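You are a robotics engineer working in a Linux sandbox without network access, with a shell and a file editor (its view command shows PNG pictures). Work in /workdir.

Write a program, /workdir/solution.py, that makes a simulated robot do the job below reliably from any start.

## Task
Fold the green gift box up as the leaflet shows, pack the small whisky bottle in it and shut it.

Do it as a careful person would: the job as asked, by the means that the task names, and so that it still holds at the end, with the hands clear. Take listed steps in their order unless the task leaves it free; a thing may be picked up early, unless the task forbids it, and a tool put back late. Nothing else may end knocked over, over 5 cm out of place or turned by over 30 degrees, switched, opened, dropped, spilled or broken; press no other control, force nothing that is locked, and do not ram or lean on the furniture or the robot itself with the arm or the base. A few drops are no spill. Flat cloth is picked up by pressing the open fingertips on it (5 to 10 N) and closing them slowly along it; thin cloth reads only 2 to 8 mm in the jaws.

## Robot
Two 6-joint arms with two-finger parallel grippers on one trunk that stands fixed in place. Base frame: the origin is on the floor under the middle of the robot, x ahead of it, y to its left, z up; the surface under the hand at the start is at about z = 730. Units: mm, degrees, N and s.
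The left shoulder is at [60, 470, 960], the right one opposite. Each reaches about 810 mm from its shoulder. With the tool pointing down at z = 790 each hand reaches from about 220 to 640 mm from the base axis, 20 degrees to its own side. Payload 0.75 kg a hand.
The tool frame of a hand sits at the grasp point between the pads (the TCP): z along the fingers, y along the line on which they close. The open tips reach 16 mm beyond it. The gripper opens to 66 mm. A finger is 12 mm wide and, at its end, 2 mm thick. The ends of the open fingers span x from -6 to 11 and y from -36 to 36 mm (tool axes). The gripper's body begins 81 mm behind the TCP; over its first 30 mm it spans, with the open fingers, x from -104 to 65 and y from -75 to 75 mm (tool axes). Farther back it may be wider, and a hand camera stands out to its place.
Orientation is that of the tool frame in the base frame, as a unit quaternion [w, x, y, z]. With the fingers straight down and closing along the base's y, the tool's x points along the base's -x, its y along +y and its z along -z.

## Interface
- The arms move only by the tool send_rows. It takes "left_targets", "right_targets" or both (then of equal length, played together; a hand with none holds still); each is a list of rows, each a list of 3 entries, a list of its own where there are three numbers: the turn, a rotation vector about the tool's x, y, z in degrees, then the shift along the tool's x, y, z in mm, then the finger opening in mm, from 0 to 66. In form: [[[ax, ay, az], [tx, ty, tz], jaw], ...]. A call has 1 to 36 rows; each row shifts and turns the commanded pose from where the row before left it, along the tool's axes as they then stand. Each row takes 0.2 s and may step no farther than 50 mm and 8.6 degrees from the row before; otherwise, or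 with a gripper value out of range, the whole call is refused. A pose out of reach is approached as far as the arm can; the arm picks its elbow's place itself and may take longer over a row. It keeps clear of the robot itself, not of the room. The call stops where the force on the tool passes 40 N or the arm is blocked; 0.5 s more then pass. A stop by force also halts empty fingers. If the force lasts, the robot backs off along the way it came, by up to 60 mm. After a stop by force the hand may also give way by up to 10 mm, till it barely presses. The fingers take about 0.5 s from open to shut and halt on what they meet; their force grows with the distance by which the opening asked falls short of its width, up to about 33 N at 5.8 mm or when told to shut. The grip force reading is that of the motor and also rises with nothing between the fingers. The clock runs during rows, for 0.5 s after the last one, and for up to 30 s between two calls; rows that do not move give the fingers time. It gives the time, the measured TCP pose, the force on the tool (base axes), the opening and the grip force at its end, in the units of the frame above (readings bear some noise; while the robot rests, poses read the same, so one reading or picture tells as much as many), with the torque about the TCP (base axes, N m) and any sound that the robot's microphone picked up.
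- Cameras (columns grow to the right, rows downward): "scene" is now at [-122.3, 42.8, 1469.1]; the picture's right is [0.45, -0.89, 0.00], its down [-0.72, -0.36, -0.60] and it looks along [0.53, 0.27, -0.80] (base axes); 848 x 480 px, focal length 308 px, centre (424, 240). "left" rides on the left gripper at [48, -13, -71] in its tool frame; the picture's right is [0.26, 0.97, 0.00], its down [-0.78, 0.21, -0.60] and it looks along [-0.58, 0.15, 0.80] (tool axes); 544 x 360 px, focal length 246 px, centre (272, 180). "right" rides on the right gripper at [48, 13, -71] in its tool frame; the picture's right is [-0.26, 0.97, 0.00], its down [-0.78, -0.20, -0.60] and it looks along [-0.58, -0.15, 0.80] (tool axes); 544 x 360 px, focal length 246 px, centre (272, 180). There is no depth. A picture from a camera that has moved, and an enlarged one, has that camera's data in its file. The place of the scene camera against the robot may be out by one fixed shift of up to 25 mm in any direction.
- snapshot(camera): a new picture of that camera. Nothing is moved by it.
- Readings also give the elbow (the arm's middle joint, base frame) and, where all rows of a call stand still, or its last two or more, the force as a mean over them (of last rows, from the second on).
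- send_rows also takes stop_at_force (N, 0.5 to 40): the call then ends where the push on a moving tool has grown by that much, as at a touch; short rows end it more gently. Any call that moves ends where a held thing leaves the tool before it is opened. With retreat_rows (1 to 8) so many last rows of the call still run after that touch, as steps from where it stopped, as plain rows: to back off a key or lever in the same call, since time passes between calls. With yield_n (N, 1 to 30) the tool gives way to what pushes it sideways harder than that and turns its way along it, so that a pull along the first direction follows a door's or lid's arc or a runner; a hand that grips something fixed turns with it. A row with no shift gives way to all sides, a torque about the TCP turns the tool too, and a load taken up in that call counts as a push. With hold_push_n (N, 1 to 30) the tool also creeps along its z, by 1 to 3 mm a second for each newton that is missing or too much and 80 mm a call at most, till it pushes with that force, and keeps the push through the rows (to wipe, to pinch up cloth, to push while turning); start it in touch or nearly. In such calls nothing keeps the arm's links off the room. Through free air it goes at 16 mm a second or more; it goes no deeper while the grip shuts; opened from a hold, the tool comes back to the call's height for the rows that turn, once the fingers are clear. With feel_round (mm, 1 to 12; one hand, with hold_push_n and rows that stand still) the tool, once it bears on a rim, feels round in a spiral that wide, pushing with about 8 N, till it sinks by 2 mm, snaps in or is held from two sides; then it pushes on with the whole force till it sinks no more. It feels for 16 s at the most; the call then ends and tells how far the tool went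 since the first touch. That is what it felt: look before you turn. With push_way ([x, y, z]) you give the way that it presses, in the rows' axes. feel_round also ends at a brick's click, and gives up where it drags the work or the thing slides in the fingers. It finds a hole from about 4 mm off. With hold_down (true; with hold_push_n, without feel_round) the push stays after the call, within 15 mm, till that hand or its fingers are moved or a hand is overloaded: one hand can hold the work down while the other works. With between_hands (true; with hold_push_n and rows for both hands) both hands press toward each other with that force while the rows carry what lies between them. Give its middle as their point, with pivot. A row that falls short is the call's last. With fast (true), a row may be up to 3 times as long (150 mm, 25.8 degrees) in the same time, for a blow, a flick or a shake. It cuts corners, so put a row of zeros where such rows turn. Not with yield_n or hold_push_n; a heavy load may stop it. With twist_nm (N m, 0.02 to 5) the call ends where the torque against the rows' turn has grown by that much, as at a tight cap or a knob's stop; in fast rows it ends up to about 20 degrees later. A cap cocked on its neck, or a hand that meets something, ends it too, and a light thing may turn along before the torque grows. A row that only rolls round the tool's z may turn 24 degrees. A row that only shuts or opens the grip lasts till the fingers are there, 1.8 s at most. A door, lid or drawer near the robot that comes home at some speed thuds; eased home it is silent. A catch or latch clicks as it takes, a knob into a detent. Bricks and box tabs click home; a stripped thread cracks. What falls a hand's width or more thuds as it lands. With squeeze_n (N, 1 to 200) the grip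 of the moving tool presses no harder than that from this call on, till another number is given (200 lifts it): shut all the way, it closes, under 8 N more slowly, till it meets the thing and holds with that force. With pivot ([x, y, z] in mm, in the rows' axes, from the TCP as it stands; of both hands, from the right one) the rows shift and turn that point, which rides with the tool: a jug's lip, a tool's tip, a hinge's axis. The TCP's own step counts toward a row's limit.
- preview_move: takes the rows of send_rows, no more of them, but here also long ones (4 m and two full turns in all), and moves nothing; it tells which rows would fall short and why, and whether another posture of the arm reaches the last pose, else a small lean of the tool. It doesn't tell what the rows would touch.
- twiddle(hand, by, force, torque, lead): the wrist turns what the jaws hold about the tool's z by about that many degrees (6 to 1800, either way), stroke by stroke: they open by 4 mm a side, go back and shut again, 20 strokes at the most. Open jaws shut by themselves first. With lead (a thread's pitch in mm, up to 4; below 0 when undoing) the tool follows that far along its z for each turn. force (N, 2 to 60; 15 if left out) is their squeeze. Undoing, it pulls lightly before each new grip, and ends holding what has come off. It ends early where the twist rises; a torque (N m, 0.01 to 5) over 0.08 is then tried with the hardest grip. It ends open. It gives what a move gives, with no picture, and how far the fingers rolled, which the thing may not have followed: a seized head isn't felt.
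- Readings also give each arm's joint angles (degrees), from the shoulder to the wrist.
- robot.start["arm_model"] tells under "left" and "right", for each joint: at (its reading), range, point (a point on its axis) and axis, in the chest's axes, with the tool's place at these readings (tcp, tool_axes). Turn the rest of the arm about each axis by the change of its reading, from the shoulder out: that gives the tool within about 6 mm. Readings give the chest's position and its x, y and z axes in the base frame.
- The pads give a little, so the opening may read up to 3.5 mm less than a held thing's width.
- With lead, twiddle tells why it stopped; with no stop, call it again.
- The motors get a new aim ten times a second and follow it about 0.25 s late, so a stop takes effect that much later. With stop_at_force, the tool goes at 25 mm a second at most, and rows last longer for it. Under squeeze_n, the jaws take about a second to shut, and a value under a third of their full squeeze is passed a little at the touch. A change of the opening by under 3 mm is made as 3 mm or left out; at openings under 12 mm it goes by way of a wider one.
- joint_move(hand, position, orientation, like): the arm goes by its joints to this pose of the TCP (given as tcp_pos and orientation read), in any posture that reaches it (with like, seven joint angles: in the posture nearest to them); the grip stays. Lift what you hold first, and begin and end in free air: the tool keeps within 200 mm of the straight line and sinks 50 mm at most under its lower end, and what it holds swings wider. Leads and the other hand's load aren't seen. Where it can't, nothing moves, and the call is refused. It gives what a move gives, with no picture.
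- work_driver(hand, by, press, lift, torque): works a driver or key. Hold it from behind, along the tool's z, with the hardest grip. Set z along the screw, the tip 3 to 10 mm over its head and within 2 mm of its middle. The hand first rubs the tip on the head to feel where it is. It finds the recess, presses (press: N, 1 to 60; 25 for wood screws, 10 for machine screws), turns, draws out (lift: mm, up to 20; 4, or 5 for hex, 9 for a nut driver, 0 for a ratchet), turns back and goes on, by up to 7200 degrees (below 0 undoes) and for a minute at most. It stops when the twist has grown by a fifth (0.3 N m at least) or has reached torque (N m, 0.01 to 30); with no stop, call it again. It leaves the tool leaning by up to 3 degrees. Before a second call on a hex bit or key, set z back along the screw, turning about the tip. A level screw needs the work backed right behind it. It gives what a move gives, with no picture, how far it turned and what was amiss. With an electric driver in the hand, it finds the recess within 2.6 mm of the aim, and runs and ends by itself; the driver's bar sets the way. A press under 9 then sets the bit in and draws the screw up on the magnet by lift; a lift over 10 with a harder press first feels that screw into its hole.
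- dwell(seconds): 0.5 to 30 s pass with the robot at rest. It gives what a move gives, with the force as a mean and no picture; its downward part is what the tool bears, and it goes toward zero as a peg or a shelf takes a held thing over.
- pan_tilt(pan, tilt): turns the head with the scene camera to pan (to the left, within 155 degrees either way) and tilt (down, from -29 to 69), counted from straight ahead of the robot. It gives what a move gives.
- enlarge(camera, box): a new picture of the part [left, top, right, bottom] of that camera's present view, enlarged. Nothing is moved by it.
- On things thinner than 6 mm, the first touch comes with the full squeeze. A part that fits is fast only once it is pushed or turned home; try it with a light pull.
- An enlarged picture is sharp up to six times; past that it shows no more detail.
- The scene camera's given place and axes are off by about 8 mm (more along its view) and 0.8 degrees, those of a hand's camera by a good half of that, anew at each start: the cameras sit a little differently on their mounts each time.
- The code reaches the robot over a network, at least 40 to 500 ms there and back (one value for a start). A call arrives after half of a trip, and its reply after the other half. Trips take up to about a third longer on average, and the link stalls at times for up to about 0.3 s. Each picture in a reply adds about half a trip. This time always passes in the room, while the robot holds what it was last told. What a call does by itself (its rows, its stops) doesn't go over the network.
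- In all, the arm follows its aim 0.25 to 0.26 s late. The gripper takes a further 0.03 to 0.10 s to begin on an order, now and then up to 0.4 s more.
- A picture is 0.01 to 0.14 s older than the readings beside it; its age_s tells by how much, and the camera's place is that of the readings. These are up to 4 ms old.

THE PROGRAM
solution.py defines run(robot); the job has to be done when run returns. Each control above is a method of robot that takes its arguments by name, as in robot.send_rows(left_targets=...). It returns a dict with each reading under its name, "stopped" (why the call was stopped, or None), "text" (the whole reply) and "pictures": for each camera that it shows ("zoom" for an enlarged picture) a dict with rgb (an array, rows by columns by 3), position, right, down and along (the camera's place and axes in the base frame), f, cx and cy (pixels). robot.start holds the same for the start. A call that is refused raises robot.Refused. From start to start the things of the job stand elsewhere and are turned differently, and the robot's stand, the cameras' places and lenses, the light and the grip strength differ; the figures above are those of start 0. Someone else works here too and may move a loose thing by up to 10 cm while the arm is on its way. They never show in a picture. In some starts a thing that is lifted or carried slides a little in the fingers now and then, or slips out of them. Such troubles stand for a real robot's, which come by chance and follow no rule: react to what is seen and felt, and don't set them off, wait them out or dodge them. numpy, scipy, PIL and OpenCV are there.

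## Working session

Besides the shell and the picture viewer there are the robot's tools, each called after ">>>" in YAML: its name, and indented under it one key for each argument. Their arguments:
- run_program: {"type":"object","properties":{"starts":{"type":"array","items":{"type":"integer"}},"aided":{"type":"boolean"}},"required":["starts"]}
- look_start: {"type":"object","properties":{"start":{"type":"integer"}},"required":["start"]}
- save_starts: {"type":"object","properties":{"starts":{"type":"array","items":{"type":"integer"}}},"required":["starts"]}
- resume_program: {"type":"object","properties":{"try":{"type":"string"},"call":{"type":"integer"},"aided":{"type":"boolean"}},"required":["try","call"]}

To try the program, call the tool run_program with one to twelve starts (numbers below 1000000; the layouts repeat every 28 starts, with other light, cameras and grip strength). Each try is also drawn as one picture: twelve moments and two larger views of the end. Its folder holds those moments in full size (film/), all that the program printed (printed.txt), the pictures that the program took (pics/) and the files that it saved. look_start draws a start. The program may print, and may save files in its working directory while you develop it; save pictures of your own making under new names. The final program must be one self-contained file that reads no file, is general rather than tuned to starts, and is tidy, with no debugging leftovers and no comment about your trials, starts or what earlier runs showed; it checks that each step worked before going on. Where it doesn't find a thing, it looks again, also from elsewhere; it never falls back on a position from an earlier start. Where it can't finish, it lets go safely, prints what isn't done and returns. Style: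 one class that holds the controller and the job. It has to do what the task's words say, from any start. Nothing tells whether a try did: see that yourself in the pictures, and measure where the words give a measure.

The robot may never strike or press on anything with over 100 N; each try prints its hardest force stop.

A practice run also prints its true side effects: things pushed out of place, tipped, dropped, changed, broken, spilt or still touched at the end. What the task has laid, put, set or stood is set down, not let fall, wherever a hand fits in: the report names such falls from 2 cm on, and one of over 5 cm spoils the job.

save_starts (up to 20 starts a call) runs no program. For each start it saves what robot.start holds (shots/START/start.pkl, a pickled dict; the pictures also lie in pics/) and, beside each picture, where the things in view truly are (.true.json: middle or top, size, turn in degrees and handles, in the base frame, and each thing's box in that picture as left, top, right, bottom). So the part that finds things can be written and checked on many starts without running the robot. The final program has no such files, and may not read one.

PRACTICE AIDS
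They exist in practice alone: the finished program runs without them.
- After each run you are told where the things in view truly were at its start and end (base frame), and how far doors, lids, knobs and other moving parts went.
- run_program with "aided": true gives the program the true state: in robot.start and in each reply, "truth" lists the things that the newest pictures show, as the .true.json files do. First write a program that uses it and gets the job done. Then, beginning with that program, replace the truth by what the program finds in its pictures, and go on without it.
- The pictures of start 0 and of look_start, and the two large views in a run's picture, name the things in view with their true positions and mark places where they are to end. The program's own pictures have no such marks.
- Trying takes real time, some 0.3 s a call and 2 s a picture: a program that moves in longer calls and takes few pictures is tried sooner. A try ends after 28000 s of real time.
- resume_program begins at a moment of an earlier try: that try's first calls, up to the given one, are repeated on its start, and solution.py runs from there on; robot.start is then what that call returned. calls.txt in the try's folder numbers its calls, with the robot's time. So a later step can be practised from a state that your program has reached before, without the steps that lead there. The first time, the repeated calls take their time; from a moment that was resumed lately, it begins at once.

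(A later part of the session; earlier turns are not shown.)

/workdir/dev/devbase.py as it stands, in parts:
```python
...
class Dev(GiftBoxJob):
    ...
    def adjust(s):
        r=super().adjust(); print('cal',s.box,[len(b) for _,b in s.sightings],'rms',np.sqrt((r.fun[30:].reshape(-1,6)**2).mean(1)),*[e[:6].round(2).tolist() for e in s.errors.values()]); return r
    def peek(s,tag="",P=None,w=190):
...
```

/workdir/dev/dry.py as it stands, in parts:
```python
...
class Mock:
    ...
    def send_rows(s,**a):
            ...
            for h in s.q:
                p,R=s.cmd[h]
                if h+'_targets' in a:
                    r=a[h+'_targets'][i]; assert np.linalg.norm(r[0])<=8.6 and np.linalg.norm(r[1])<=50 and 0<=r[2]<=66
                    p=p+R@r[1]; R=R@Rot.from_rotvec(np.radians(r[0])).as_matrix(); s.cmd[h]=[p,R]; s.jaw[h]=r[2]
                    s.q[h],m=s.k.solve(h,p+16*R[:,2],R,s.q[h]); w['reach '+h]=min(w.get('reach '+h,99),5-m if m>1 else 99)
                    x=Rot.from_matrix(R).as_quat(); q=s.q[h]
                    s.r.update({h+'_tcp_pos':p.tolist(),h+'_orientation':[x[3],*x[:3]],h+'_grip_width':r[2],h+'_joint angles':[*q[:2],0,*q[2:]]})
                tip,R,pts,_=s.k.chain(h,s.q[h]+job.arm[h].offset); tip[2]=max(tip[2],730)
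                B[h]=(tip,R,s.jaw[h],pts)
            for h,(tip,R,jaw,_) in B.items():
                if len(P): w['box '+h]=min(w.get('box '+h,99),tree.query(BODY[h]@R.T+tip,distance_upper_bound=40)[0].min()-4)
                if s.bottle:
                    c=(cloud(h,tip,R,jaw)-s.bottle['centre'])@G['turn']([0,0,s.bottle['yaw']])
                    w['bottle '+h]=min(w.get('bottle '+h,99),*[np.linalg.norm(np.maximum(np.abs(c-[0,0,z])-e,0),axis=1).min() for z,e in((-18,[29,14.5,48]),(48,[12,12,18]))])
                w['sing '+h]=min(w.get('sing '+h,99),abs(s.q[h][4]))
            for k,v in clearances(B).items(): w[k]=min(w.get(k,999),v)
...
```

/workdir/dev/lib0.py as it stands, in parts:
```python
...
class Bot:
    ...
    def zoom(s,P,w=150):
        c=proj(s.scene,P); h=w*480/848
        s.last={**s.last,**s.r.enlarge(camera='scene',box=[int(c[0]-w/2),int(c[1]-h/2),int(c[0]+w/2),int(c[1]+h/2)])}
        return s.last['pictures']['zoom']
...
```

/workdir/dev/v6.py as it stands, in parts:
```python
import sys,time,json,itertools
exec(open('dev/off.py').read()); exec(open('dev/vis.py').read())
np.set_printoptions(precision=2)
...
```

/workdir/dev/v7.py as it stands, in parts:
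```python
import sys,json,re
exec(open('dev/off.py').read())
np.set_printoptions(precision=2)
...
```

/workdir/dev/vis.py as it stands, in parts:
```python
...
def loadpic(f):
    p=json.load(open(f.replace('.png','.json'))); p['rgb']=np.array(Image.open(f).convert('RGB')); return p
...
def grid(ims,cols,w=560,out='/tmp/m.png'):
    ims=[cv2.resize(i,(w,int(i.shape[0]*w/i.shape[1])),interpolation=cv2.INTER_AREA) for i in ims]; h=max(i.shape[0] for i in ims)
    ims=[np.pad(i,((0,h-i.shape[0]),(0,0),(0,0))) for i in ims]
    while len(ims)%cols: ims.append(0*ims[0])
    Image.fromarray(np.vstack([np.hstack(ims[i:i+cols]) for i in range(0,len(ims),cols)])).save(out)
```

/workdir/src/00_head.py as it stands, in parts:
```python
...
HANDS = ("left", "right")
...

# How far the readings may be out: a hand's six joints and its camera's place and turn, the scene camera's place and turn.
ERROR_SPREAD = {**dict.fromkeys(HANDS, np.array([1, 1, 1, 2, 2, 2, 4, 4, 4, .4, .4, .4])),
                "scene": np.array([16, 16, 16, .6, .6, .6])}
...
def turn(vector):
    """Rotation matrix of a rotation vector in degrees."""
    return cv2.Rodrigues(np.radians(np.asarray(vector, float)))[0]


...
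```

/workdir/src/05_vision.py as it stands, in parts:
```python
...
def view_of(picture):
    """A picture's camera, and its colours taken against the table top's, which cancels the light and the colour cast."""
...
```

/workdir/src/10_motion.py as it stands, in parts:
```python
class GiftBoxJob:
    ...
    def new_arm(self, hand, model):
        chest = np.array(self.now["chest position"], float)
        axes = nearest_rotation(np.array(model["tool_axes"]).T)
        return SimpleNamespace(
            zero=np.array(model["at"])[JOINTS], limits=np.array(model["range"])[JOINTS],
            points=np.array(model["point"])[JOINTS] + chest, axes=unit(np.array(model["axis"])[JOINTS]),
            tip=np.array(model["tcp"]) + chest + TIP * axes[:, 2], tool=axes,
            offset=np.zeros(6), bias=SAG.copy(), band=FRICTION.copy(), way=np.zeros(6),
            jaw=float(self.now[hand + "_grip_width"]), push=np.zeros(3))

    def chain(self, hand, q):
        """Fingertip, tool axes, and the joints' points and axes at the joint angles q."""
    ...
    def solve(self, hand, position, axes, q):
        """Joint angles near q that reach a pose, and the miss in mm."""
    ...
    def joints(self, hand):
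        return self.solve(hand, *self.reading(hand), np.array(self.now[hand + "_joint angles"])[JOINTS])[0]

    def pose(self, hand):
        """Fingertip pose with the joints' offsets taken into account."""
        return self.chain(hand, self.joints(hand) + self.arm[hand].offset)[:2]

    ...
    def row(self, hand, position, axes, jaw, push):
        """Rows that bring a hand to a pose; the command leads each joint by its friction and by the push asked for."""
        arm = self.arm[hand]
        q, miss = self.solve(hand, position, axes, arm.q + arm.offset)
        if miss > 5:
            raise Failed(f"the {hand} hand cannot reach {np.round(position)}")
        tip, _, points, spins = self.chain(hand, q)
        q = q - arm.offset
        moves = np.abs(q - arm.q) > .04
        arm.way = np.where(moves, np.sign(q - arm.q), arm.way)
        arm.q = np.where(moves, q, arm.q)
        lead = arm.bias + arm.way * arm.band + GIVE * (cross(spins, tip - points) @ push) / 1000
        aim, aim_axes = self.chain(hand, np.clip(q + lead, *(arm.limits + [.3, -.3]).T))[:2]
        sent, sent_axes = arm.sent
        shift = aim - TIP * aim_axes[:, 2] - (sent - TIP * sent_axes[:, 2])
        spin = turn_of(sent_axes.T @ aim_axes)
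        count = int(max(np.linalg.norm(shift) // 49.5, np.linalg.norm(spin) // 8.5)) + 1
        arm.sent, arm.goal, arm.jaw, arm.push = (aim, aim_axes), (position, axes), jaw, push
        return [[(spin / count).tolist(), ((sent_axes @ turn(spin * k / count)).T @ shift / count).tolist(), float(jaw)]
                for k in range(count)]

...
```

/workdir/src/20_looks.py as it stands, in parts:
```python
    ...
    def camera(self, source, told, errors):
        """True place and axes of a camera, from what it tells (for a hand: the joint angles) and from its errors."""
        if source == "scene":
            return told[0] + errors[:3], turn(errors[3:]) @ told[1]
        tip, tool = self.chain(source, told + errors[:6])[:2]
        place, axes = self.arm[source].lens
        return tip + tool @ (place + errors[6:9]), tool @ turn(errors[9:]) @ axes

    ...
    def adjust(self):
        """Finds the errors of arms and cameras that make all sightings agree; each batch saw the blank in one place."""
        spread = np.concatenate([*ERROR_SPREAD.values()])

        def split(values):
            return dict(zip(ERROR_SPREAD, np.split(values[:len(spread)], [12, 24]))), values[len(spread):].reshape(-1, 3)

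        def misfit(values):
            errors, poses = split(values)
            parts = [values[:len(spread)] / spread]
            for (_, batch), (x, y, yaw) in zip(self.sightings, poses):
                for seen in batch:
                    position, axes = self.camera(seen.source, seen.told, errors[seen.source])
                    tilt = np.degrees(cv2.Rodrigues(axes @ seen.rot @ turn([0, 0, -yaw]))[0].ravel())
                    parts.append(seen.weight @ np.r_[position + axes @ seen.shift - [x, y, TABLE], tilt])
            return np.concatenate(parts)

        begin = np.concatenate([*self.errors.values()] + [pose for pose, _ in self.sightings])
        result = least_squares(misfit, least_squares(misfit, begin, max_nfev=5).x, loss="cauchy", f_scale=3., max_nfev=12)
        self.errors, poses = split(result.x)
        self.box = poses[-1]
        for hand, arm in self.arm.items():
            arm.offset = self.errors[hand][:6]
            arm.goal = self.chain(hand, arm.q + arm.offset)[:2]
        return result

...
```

```bash
cd /workdir && python3 - <<'E'
s=open('src/00_head.py').read()
s=s.replace("""a hand's six joints and its camera's place and turn, the scene camera's place and turn.
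ERROR_SPREAD = {**dict.fromkeys(HANDS, np.array([1, 1, 1, 2, 2, 2, 4, 4, 4, .4, .4, .4])),""","""an arm's six joints, its camera's place and turn, its base; the scene camera's.
ERROR_SPREAD = {**dict.fromkeys(HANDS, np.array([2, .5, .5, 4, 2.5, 2.5, 4, 4, 4, .4, .4, .4, 3, 3, 2])),""")
open('src/00_head.py','w').write(s)
s=open('src/20_looks.py').read()
s=s.replace("return tip + tool @ (place + errors[6:9]), tool @ turn(errors[9:]) @ axes","return tip + tool @ (place + errors[6:9]) + errors[12:], tool @ turn(errors[9:12]) @ axes")
s=s.replace("[12, 24]","[15, 30]")
s=s.replace("""            arm.offset = self.errors[hand][:6]
            arm.goal = self.chain(hand, arm.q + arm.offset)[:2]
""","""            arm.offset, arm.shift = self.errors[hand][:6], self.errors[hand][12:]
            arm.goal = self.pose(hand)
""")
open('src/20_looks.py','w').write(s)
s=open('src/10_motion.py').read()
s=s.replace("offset=np.zeros(6), bias","offset=np.zeros(6), shift=np.zeros(3), bias")
s=s.replace('''        """Fingertip pose with the joints' offsets taken into account."""
        return self.chain(hand, self.joints(hand) + self.arm[hand].offset)[:2]''','''        """Fingertip pose with the arm's errors taken into account."""
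        tip, tool = self.chain(hand, self.joints(hand) + self.arm[hand].offset)[:2]
        return tip + self.arm[hand].shift, tool''')
s=s.replace("q, miss = self.solve(hand, position, axes, arm.q + arm.offset)","q, miss = self.solve(hand, position - arm.shift, axes, arm.q + arm.offset)")
open('src/10_motion.py','w').write(s)
E
sed -i 's/r.fun\[30:\]/r.fun[36:]/' dev/devbase.py; sed -i 's/tip\[2\]=max(tip\[2\],730)/tip=tip+job.arm[h].shift; tip[2]=max(tip[2],730)/' dev/dry.py
cat > /tmp/a.py <<'E'
import json
exec(open('dev/off.py').read()); exec(open('dev/vis.py').read())
ims=[]
def show(p,sl=np.s_[:,:]):
    v=view_of(p); ims.append(p['rgb'][sl]); ims.append(np.uint8(np.clip(np.dstack([-v.greener*200,v.yellower*250,-v.yellower*400]),0,255))[sl]); ims.append(np.uint8(np.clip(np.hypot(v.greener,v.yellower)*1000,0,255))[sl][...,None].repeat(3,2))
for n in(0,3,22): show(loadpic(sorted(glob.glob(f'runs/046_start{n}/pics/*zoom.png'))[-1]),np.s_[:430,:700])
show(loadpic('runs/042_start15/pics/456_zoom.png'),np.s_[:330,:540])
show(loadpic('shots/4/pics/000_left.png'),np.s_[40:340,60:544])
show(loadpic(sorted(glob.glob(f'runs/046_start26/pics/*scene.png'))[-2]),np.s_[120:400,200:640])
grid(ims,3,440)
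E
python3 /tmp/a.py
```

```text
(no output)
```

View /tmp/m.png

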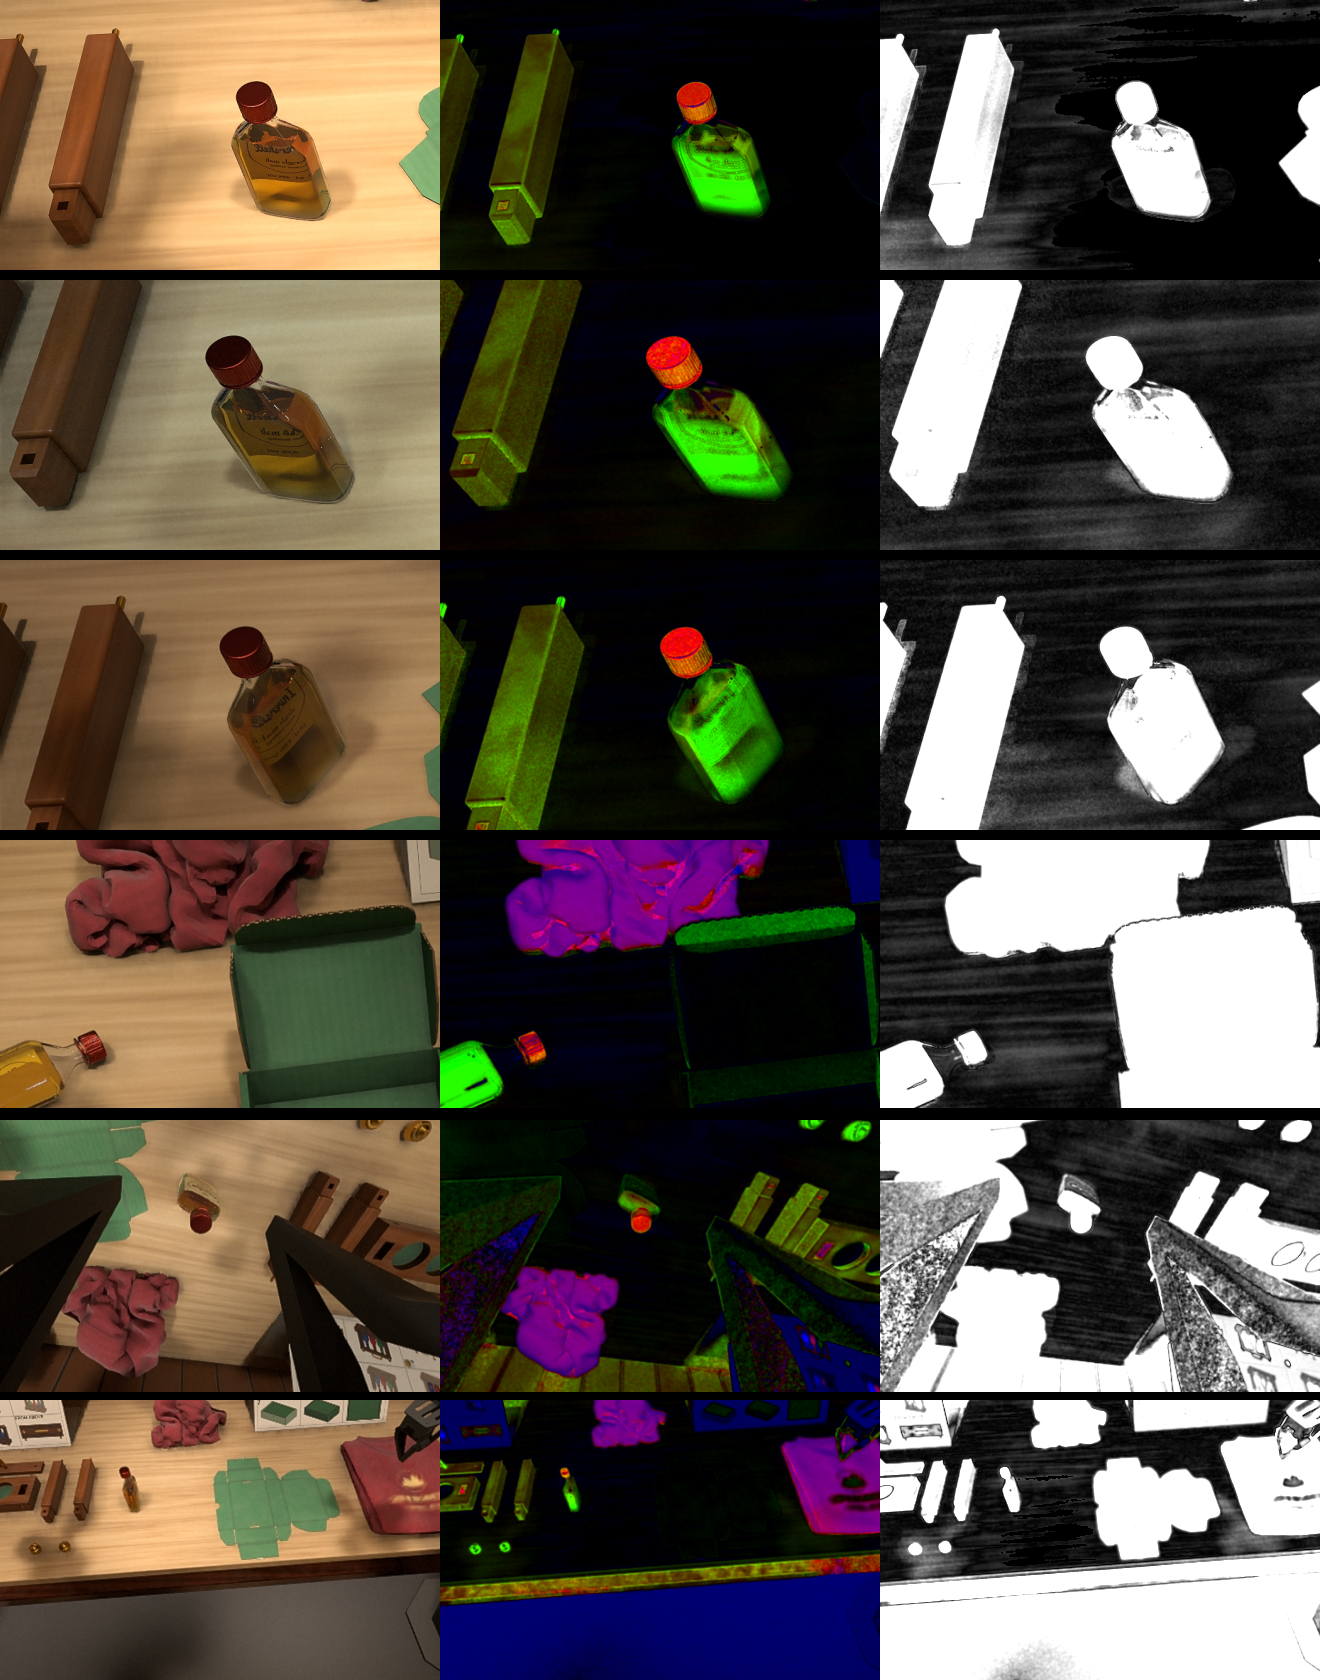

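```bash
cd /workdir && ls && wc -l src/* && cat src/00_head*
```

```text
__pycache__
bak
build.sh
dev
lf
ll
mz
pics
runs
shots
showtruth.py
solution.py
src
start0
  116 src/00_head.py
  154 src/05_vision.py
  216 src/10_motion.py
  126 src/20_looks.py
  123 src/30_hands.py
   59 src/40_walls.py
   66 src/50_sides.py
  108 src/60_lid.py
  968 total
"""Folds the green roll-end gift box, lays the whisky bottle in it and shuts the lid.

Lengths are in mm, angles in degrees. The box frame has its origin in the middle of the box's floor at table height,
X along the long side, Y toward the lid and Z up. A hand's pose is that of the point between its fingertips.
"""
import re
from types import SimpleNamespace

import cv2
import numpy as np
from scipy.optimize import least_squares
from scipy.spatial.transform import Rotation

HANDS = ("left", "right")
SIDE = {"left": -1, "right": 1}                          # sign of a hand's own side along the box's X
UP = np.array([0., 0., 1.])
TABLE = 730.
CARD = 1.6
TIP = 16.                                                # the fingertips reach this far beyond the TCP
HULL = np.array([(0, 0, 0), (-104, 0, -112), (65, 0, -85)] + [(x, y, -97) for x in (-32, 32) for y in (-75, 75)])
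JOINTS = [0, 1, 3, 4, 5, 6]                              # entries of a joint reading that move
FRICTION = np.array([.22, .70, .45, .15, .10, .35])      # degrees that a joint trails its command
SAG = np.array([0., -.4, .3, 0., -.2, 0.])               # degrees by which a command must lead against gravity
GIVE = np.array([.8, .216, .25, 3., 1.5, 5.])            # degrees that a joint yields per N m

# How far the readings may be out: an arm's six joints, its camera's place and turn, its base; the scene camera's.
ERROR_SPREAD = {**dict.fromkeys(HANDS, np.array([2, .5, .5, 4, 2.5, 2.5, 4, 4, 4, .4, .4, .4, 3, 3, 2])),
                "scene": np.array([16, 16, 16, .6, .6, .6])}
WOOD = np.array([-.2, .37])                              # usual log(green / red) and log(green / blue) of the table
EDGE_NOISE = 1.5                                         # pixels
GRID = 3.
GROUND = np.stack(np.meshgrid(np.arange(150, 820, GRID), np.arange(-510, 511, GRID), [TABLE], indexing="ij"), -1)[:, :, 0]

# Right half of the flat blank's outline, from the front wall's notch round to the tuck flap.
OUTLINE = np.array([
    (0, -81.4), (7.8, -84.6), (11, -92.4), (78.4, -92.4), (78.4, -91), (100.5, -89.5), (124.5, -75), (124.5, -56),
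    (121, -52.5), (122.8, -51), (122.8, -48.5), (167, -45.5), (167, 45.5), (122.8, 48.5), (122.8, 51), (121, 52.5),
    (124.5, 56), (124.5, 75), (100.5, 89.5), (78.4, 91), (78.4, 93), (72.6, 93), (72.6, 95), (81, 98), (90.5, 108),
    (105.3, 135.5), (105.3, 175.5), (72.6, 187), (72.6, 192.3), (67.8, 192.3), (67.8, 206), (65.5, 216), (57, 225.5),
    (46, 228.7), (0, 228.7)])


# Panels of the blank: the panel that each hangs on, the middle of its crease, and its outline when flat.
PANELS = {
    "floor": (None, (0, 0), [(80.8, -51), (80.8, 51)]),
    "front": ("floor", (0, -51), [(0, -81.4), (7.8, -84.6), (11, -92.4), (78.4, -92.4), (78.4, -51)]),
    "back": ("floor", (0, 51), [(78.4, 51), (78.4, 93)]),
    "lid": ("back", (0, 93), [(72.6, 93), (72.6, 192.3)]),
    "tuck": ("lid", (0, 192.3), [(67.8, 192.3), (67.8, 206), (65.5, 216), (57, 225.5), (46, 228.7)])}
PANELS = {name: (parent, crease, half + [(-x, y) for x, y in half[::-1] if x])
          for name, (parent, crease, half) in PANELS.items()}
PANELS.update({
    f"{hand} {name}": (parent.format(hand), (side * crease[0], crease[1]), [(side * x, y) for x, y in outline[::side]])
    for hand, side in SIDE.items() for name, (parent, crease, outline) in {
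        "front ear": ("front", (78.4, -72.5), [(78.4, -91), (100.5, -89.5), (124.5, -75), (124.5, -56), (121, -52.5),
                                               (78.4, -52.5)]),
        "back ear": ("back", (78.4, 72.5), [(78.4, 52.5), (121, 52.5), (124.5, 56), (124.5, 75), (100.5, 89.5),
                                            (78.4, 91)]),
        "outer": ("floor", (80.8, 0), [(80.8, -51), (122.8, -51), (122.8, 51), (80.8, 51)]),
        "top": ("{} outer", (122.8, 0), [(122.8, -48.5), (127.7, -48.2), (127.7, 48.2), (122.8, 48.5)]),
        "inner": ("{} top", (127.7, 0), [(127.7, -48.2), (167, -45.5), (167, 45.5), (127.7, 48.2)]),
        "wing": ("lid", (72.6, 142), [(72.6, 95), (81, 98), (90.5, 108), (105.3, 135.5), (105.3, 175.5),
                                      (72.6, 187)])}.items()})
CREASES = list(PANELS)[1:]


class Failed(Exception):
    """A step could not be done."""


def unit(v):
    v = np.asarray(v, float)
    return v / np.maximum(np.linalg.norm(v, axis=-1, keepdims=True), 1e-9)


def turn(vector):
    """Rotation matrix of a rotation vector in degrees."""
    return cv2.Rodrigues(np.radians(np.asarray(vector, float)))[0]


def turn_of(matrix):
    """Rotation vector in degrees of a rotation matrix."""
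    return np.degrees(Rotation.from_matrix(matrix).as_rotvec())


def nearest_rotation(matrix):
    u, _, vt = np.linalg.svd(matrix)
    return u @ vt


def cross(a, b):
    return a[..., [1, 2, 0]] * b[..., [2, 0, 1]] - a[..., [2, 0, 1]] * b[..., [1, 2, 0]]


def lean(tilt, heading, roll=0.):
    """Tool axes with the fingers `tilt` off straight down toward `heading`; at roll 0 the hand camera is underneath."""
    return turn([0, 0, heading]) @ turn([0, 180 - tilt, 0]) @ turn([0, 0, roll])


def wrap(angle, period=360.):
    return (angle + period / 2) % period - period / 2


def fold(angles):
    """Turn and shift that take each panel from the flat blank to its place at these crease angles."""
    places = {}
    for name, (parent, (x, y), _) in PANELS.items():
        rot, shift = places.get(parent, (np.eye(3), np.zeros(3)))
        if parent:
            crease, outward = np.array([x, y, CARD / 2]), np.array([np.sign(x), 0 if x else np.sign(y), 0])
            bend = turn(cross(outward, UP) * angles.get(name, 0.))
            rot, shift = rot @ bend, shift + rot @ (crease - bend @ crease)
        places[name] = rot, shift
    return places
```

```bash
cd /workdir && cat src/05_vision* 
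```

```text
# -------------------------------------------------------------------- pictures

def view_of(picture):
    """A picture's camera, and its colours taken against the table top's, which cancels the light and the colour cast."""
    red, green, blue = cv2.split(cv2.GaussianBlur(picture["rgb"].astype(np.float32), (0, 0), .8) + 4)
    chroma = np.log([green / red, green / blue])
    woody = (np.abs(chroma.T - WOOD).T < .18).all(axis=0) & (red > 70) & (red < 250)
    wood, light = (np.median(chroma[:, woody], axis=1), np.median(red[woody])) if woody.sum() > 999 else (WOOD, 150.)
    excess = green * np.float32(np.exp(-wood[0])) - red
    greener, yellower = (chroma.T - np.float32(wood)).T
    excess[red > 252] = greener[red > 252] = yellower[red > 252] = 0
    bright = np.maximum(red, green) / np.float32(light)
    card = (greener > .3) & (yellower > -.2)
    warm = (greener < .15) & (yellower - greener > -.11) & (bright > .3) | (red > 220)
    return SimpleNamespace(
        position=np.array(picture["position"], float), axes=nearest_rotation(np.c_[picture["right"], picture["down"], picture["along"]]),
        focus=picture["f"], centre=np.array([picture["cx"], picture["cy"]]) - .5,
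        greener=greener, yellower=yellower, bright=bright, excess=excess, vote=card.astype(np.float32) - warm,
        seams=cv2.GaussianBlur(cv2.morphologyEx(np.clip(greener, 0, .5), cv2.MORPH_BLACKHAT, np.ones((9, 9))), (0, 0), 1.5))


def project(view, points):
    ahead = (points - view.position) @ view.axes
    return ahead[..., :2] / np.maximum(ahead[..., 2:], 5) * view.focus + view.centre


def sample(image, pixels):
    return cv2.remap(image, np.atleast_2d(pixels).reshape(len(pixels), -1, 2).astype(np.float32), None,
                     cv2.INTER_LINEAR).reshape(pixels.shape[:-1])


def paint(shape, polygons):
    mask = np.zeros(shape, np.uint8)
    for polygon in polygons:
        cv2.fillPoly(mask, [np.round(np.clip(polygon, -9999, 9999) * 8).astype(np.int32)], 1, shift=3)
    return mask


def placed(state):
    """Turns and shifts of all panels for a state: x, y, yaw, rise, two tilts, and the angles of the CREASES."""
    rots, shifts = map(np.array, zip(*fold(dict(zip(CREASES, state[6:]))).values()))
    whole = turn([state[4], state[5], 0]) @ turn([0, 0, state[2]])
    return whole @ rots, shifts @ whole.T + [state[0], state[1], TABLE + state[3]]


def carry(places, panels, points):
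    return np.einsum("nij,nj->ni", places[0][panels], points) + places[1][panels]


def faces(places):
    """Corners of all panels in the base frame."""
    return [np.c_[outline, np.full(len(outline), CARD / 2)] @ rot.T + shift
            for (_, _, outline), rot, shift in zip(PANELS.values(), *places)]


def border():
    """Points round all panels of the flat blank, with their panels and outward normals, and which lie on cut edges."""
    rows = []
    for number, (name, (parent, _, outline)) in enumerate(PANELS.items()):
        joined = [np.float32(other[2]) for key, other in PANELS.items() if key == parent or other[0] == name]
        for a, b in zip(np.array(outline), np.roll(outline, -1, axis=0)):
            count, outward = int(np.linalg.norm(b - a) / 3), unit([b[1] - a[1], a[0] - b[0]])
            for point in np.linspace(a, b, count + 2)[1:-1] if count > 1 else []:
                cut = all(cv2.pointPolygonTest(other, tuple(point + outward / 2), False) < 0 for other in joined)
                rows.append((number, [*point, 0], [*outward, 0], cut))
    return map(np.array, zip(*rows))


RIM_PANEL, RIM, RIM_OUT, RIM_CUT = border()


def edge_marks(view, state, reach):
    """Points of the box's silhouette, and where green gives way to the table within `reach` pixels of each."""
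    places = placed(state)
    inner_face = ((view.position - places[1]) * places[0][:, :, 2]).sum(axis=1) > 0
    points = RIM + np.outer(inner_face[RIM_PANEL] * CARD, UP)
    pixels, along, beyond = (project(view, carry(places, RIM_PANEL, points + step))
                             for step in (0, cross(RIM_OUT, UP), RIM_OUT))
    normals = unit((along - pixels)[:, ::-1] * [1, -1])
    normals *= np.sign(((beyond - pixels) * normals).sum(axis=1, keepdims=True))
    mask = paint(view.vote.shape, [project(view, face) for face in faces(places)])
    outer = (sample(mask, pixels[:, None] + normals[:, None] * [[4], [7]]) == 0).all(axis=1)
    steps = np.arange(-reach - 7, reach + 8)
    lines = pixels[:, None] + normals[:, None] * steps[:, None]
    vote, excess = sample(view.vote, lines), sample(view.excess, lines)
    middle = np.arange(7, len(steps) - 7)
    half = (excess[:, middle - 2] + excess[:, middle + 3]) / 2
    falls = (excess[:, middle] > half) & (excess[:, middle + 1] <= half)
    falls &= (vote[:, middle - 2] + vote[:, middle - 4] > 1.4) & (vote[:, middle + 5] + vote[:, middle + 7] < -1.4)
    found = steps[middle] + (excess[:, middle] - half) / np.maximum(excess[:, middle] - excess[:, middle + 1], 1e-3)
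    found = np.where(falls, found, 999.)
    found = found[np.arange(len(found)), np.abs(found).argmin(axis=1)]
    keep = outer & (found < 999)
    return RIM_PANEL[keep], points[keep], (pixels + normals * found[:, None])[keep], normals[keep]


def fit(views, state, spread, reaches=(16, 10, 6, 3, 3)):
    """Draws a state onto the box's silhouettes. Gives it with its covariance and the number of edge points that agree."""
    free, prior, state = np.flatnonzero(spread), state, state.copy()
    for reach in reaches:
        marks = [edge_marks(view, state, reach) for view in views]

        def misfit(trial):
            places = placed(trial)
            return np.concatenate([((project(view, carry(places, panels, points)) - pixels) * normals).sum(axis=1)
                                   for view, (panels, points, pixels, normals) in zip(views, marks)])

        left = begin = misfit(state)
        slopes = np.array([misfit(state + .1 * step) - begin for step in np.eye(len(state))[free]]).T * 10
        for scale in np.geomspace(reach, reach / 4, 6):
            weighted = slopes.T / (1 + (left / scale) ** 2) ** 2 / EDGE_NOISE ** 2
            covariance = np.linalg.inv(weighted @ slopes + np.diag(spread[free] ** -2.))
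            step = covariance @ ((prior - state)[free] / spread[free] ** 2 - weighted @ begin)
            left = begin + slopes @ step
        state[free] += step
    return state, covariance, int((np.abs(left) < 1.2).sum())


def search(view, state, yaws):
    """Finds the box anywhere on the table, turned by one of the yaws, by matching its shape to what is green."""
    ground = sample(view.vote, project(view, GROUND))
    best = -np.inf, state
    for yaw in yaws:
        trial = np.r_[state[:2], yaw, state[3:]]
        shadows = [view.position + (face - view.position) * (TABLE - view.position[2]) / (face[:, 2:] - view.position[2])
                   for face in faces(placed(trial))]
        shape = paint((201, 201), [(shadow[:, 1::-1] - state[1::-1]) / GRID + 100 for shadow in shadows])
        match = cv2.filter2D(ground, -1, shape.astype(np.float32), borderType=cv2.BORDER_CONSTANT)
        trial[:2] = GROUND.reshape(-1, 3)[match.argmax(), :2]
        best = max(best, (match.max(), trial), key=lambda entry: entry[0])
    return best[1]


def likeness(view, state):
    """How well a state covers what is green, and has its brown cut edges on the seams that cross the green."""
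    places = placed(state)
    cover = paint(view.vote[::2, ::2].shape, [project(view, face) / 2 for face in faces(places)])
    points = carry(places, RIM_PANEL, RIM + CARD / 2 * UP)
    outward = carry(places, RIM_PANEL, RIM + CARD / 2 * UP + RIM_OUT) - points
    shown = RIM_CUT & ((unit(view.position - points) * outward).sum(axis=1) > .1)
    pixel = np.linalg.norm(view.position - places[1][0]) / view.focus
    return view.vote[::2, ::2][cover > 0].sum() * (2 * pixel) ** 2 + 60 * sample(view.seams, project(view, points[shown])).sum()


def scan(views, state, ranges):
    """Tries crease after crease through its range of angles and keeps the likeliest."""
    state = state.copy()
    for name, (low, high) in ranges.items():
        index, angles = 6 + CREASES.index(name), np.arange(low, high + 1, 2.5)
        scores = [sum(likeness(view, np.r_[state[:index], angle, state[index + 1:]]) for view in views) for angle in angles]
        state[index] = angles[np.argmax(scores)]
    return state
```

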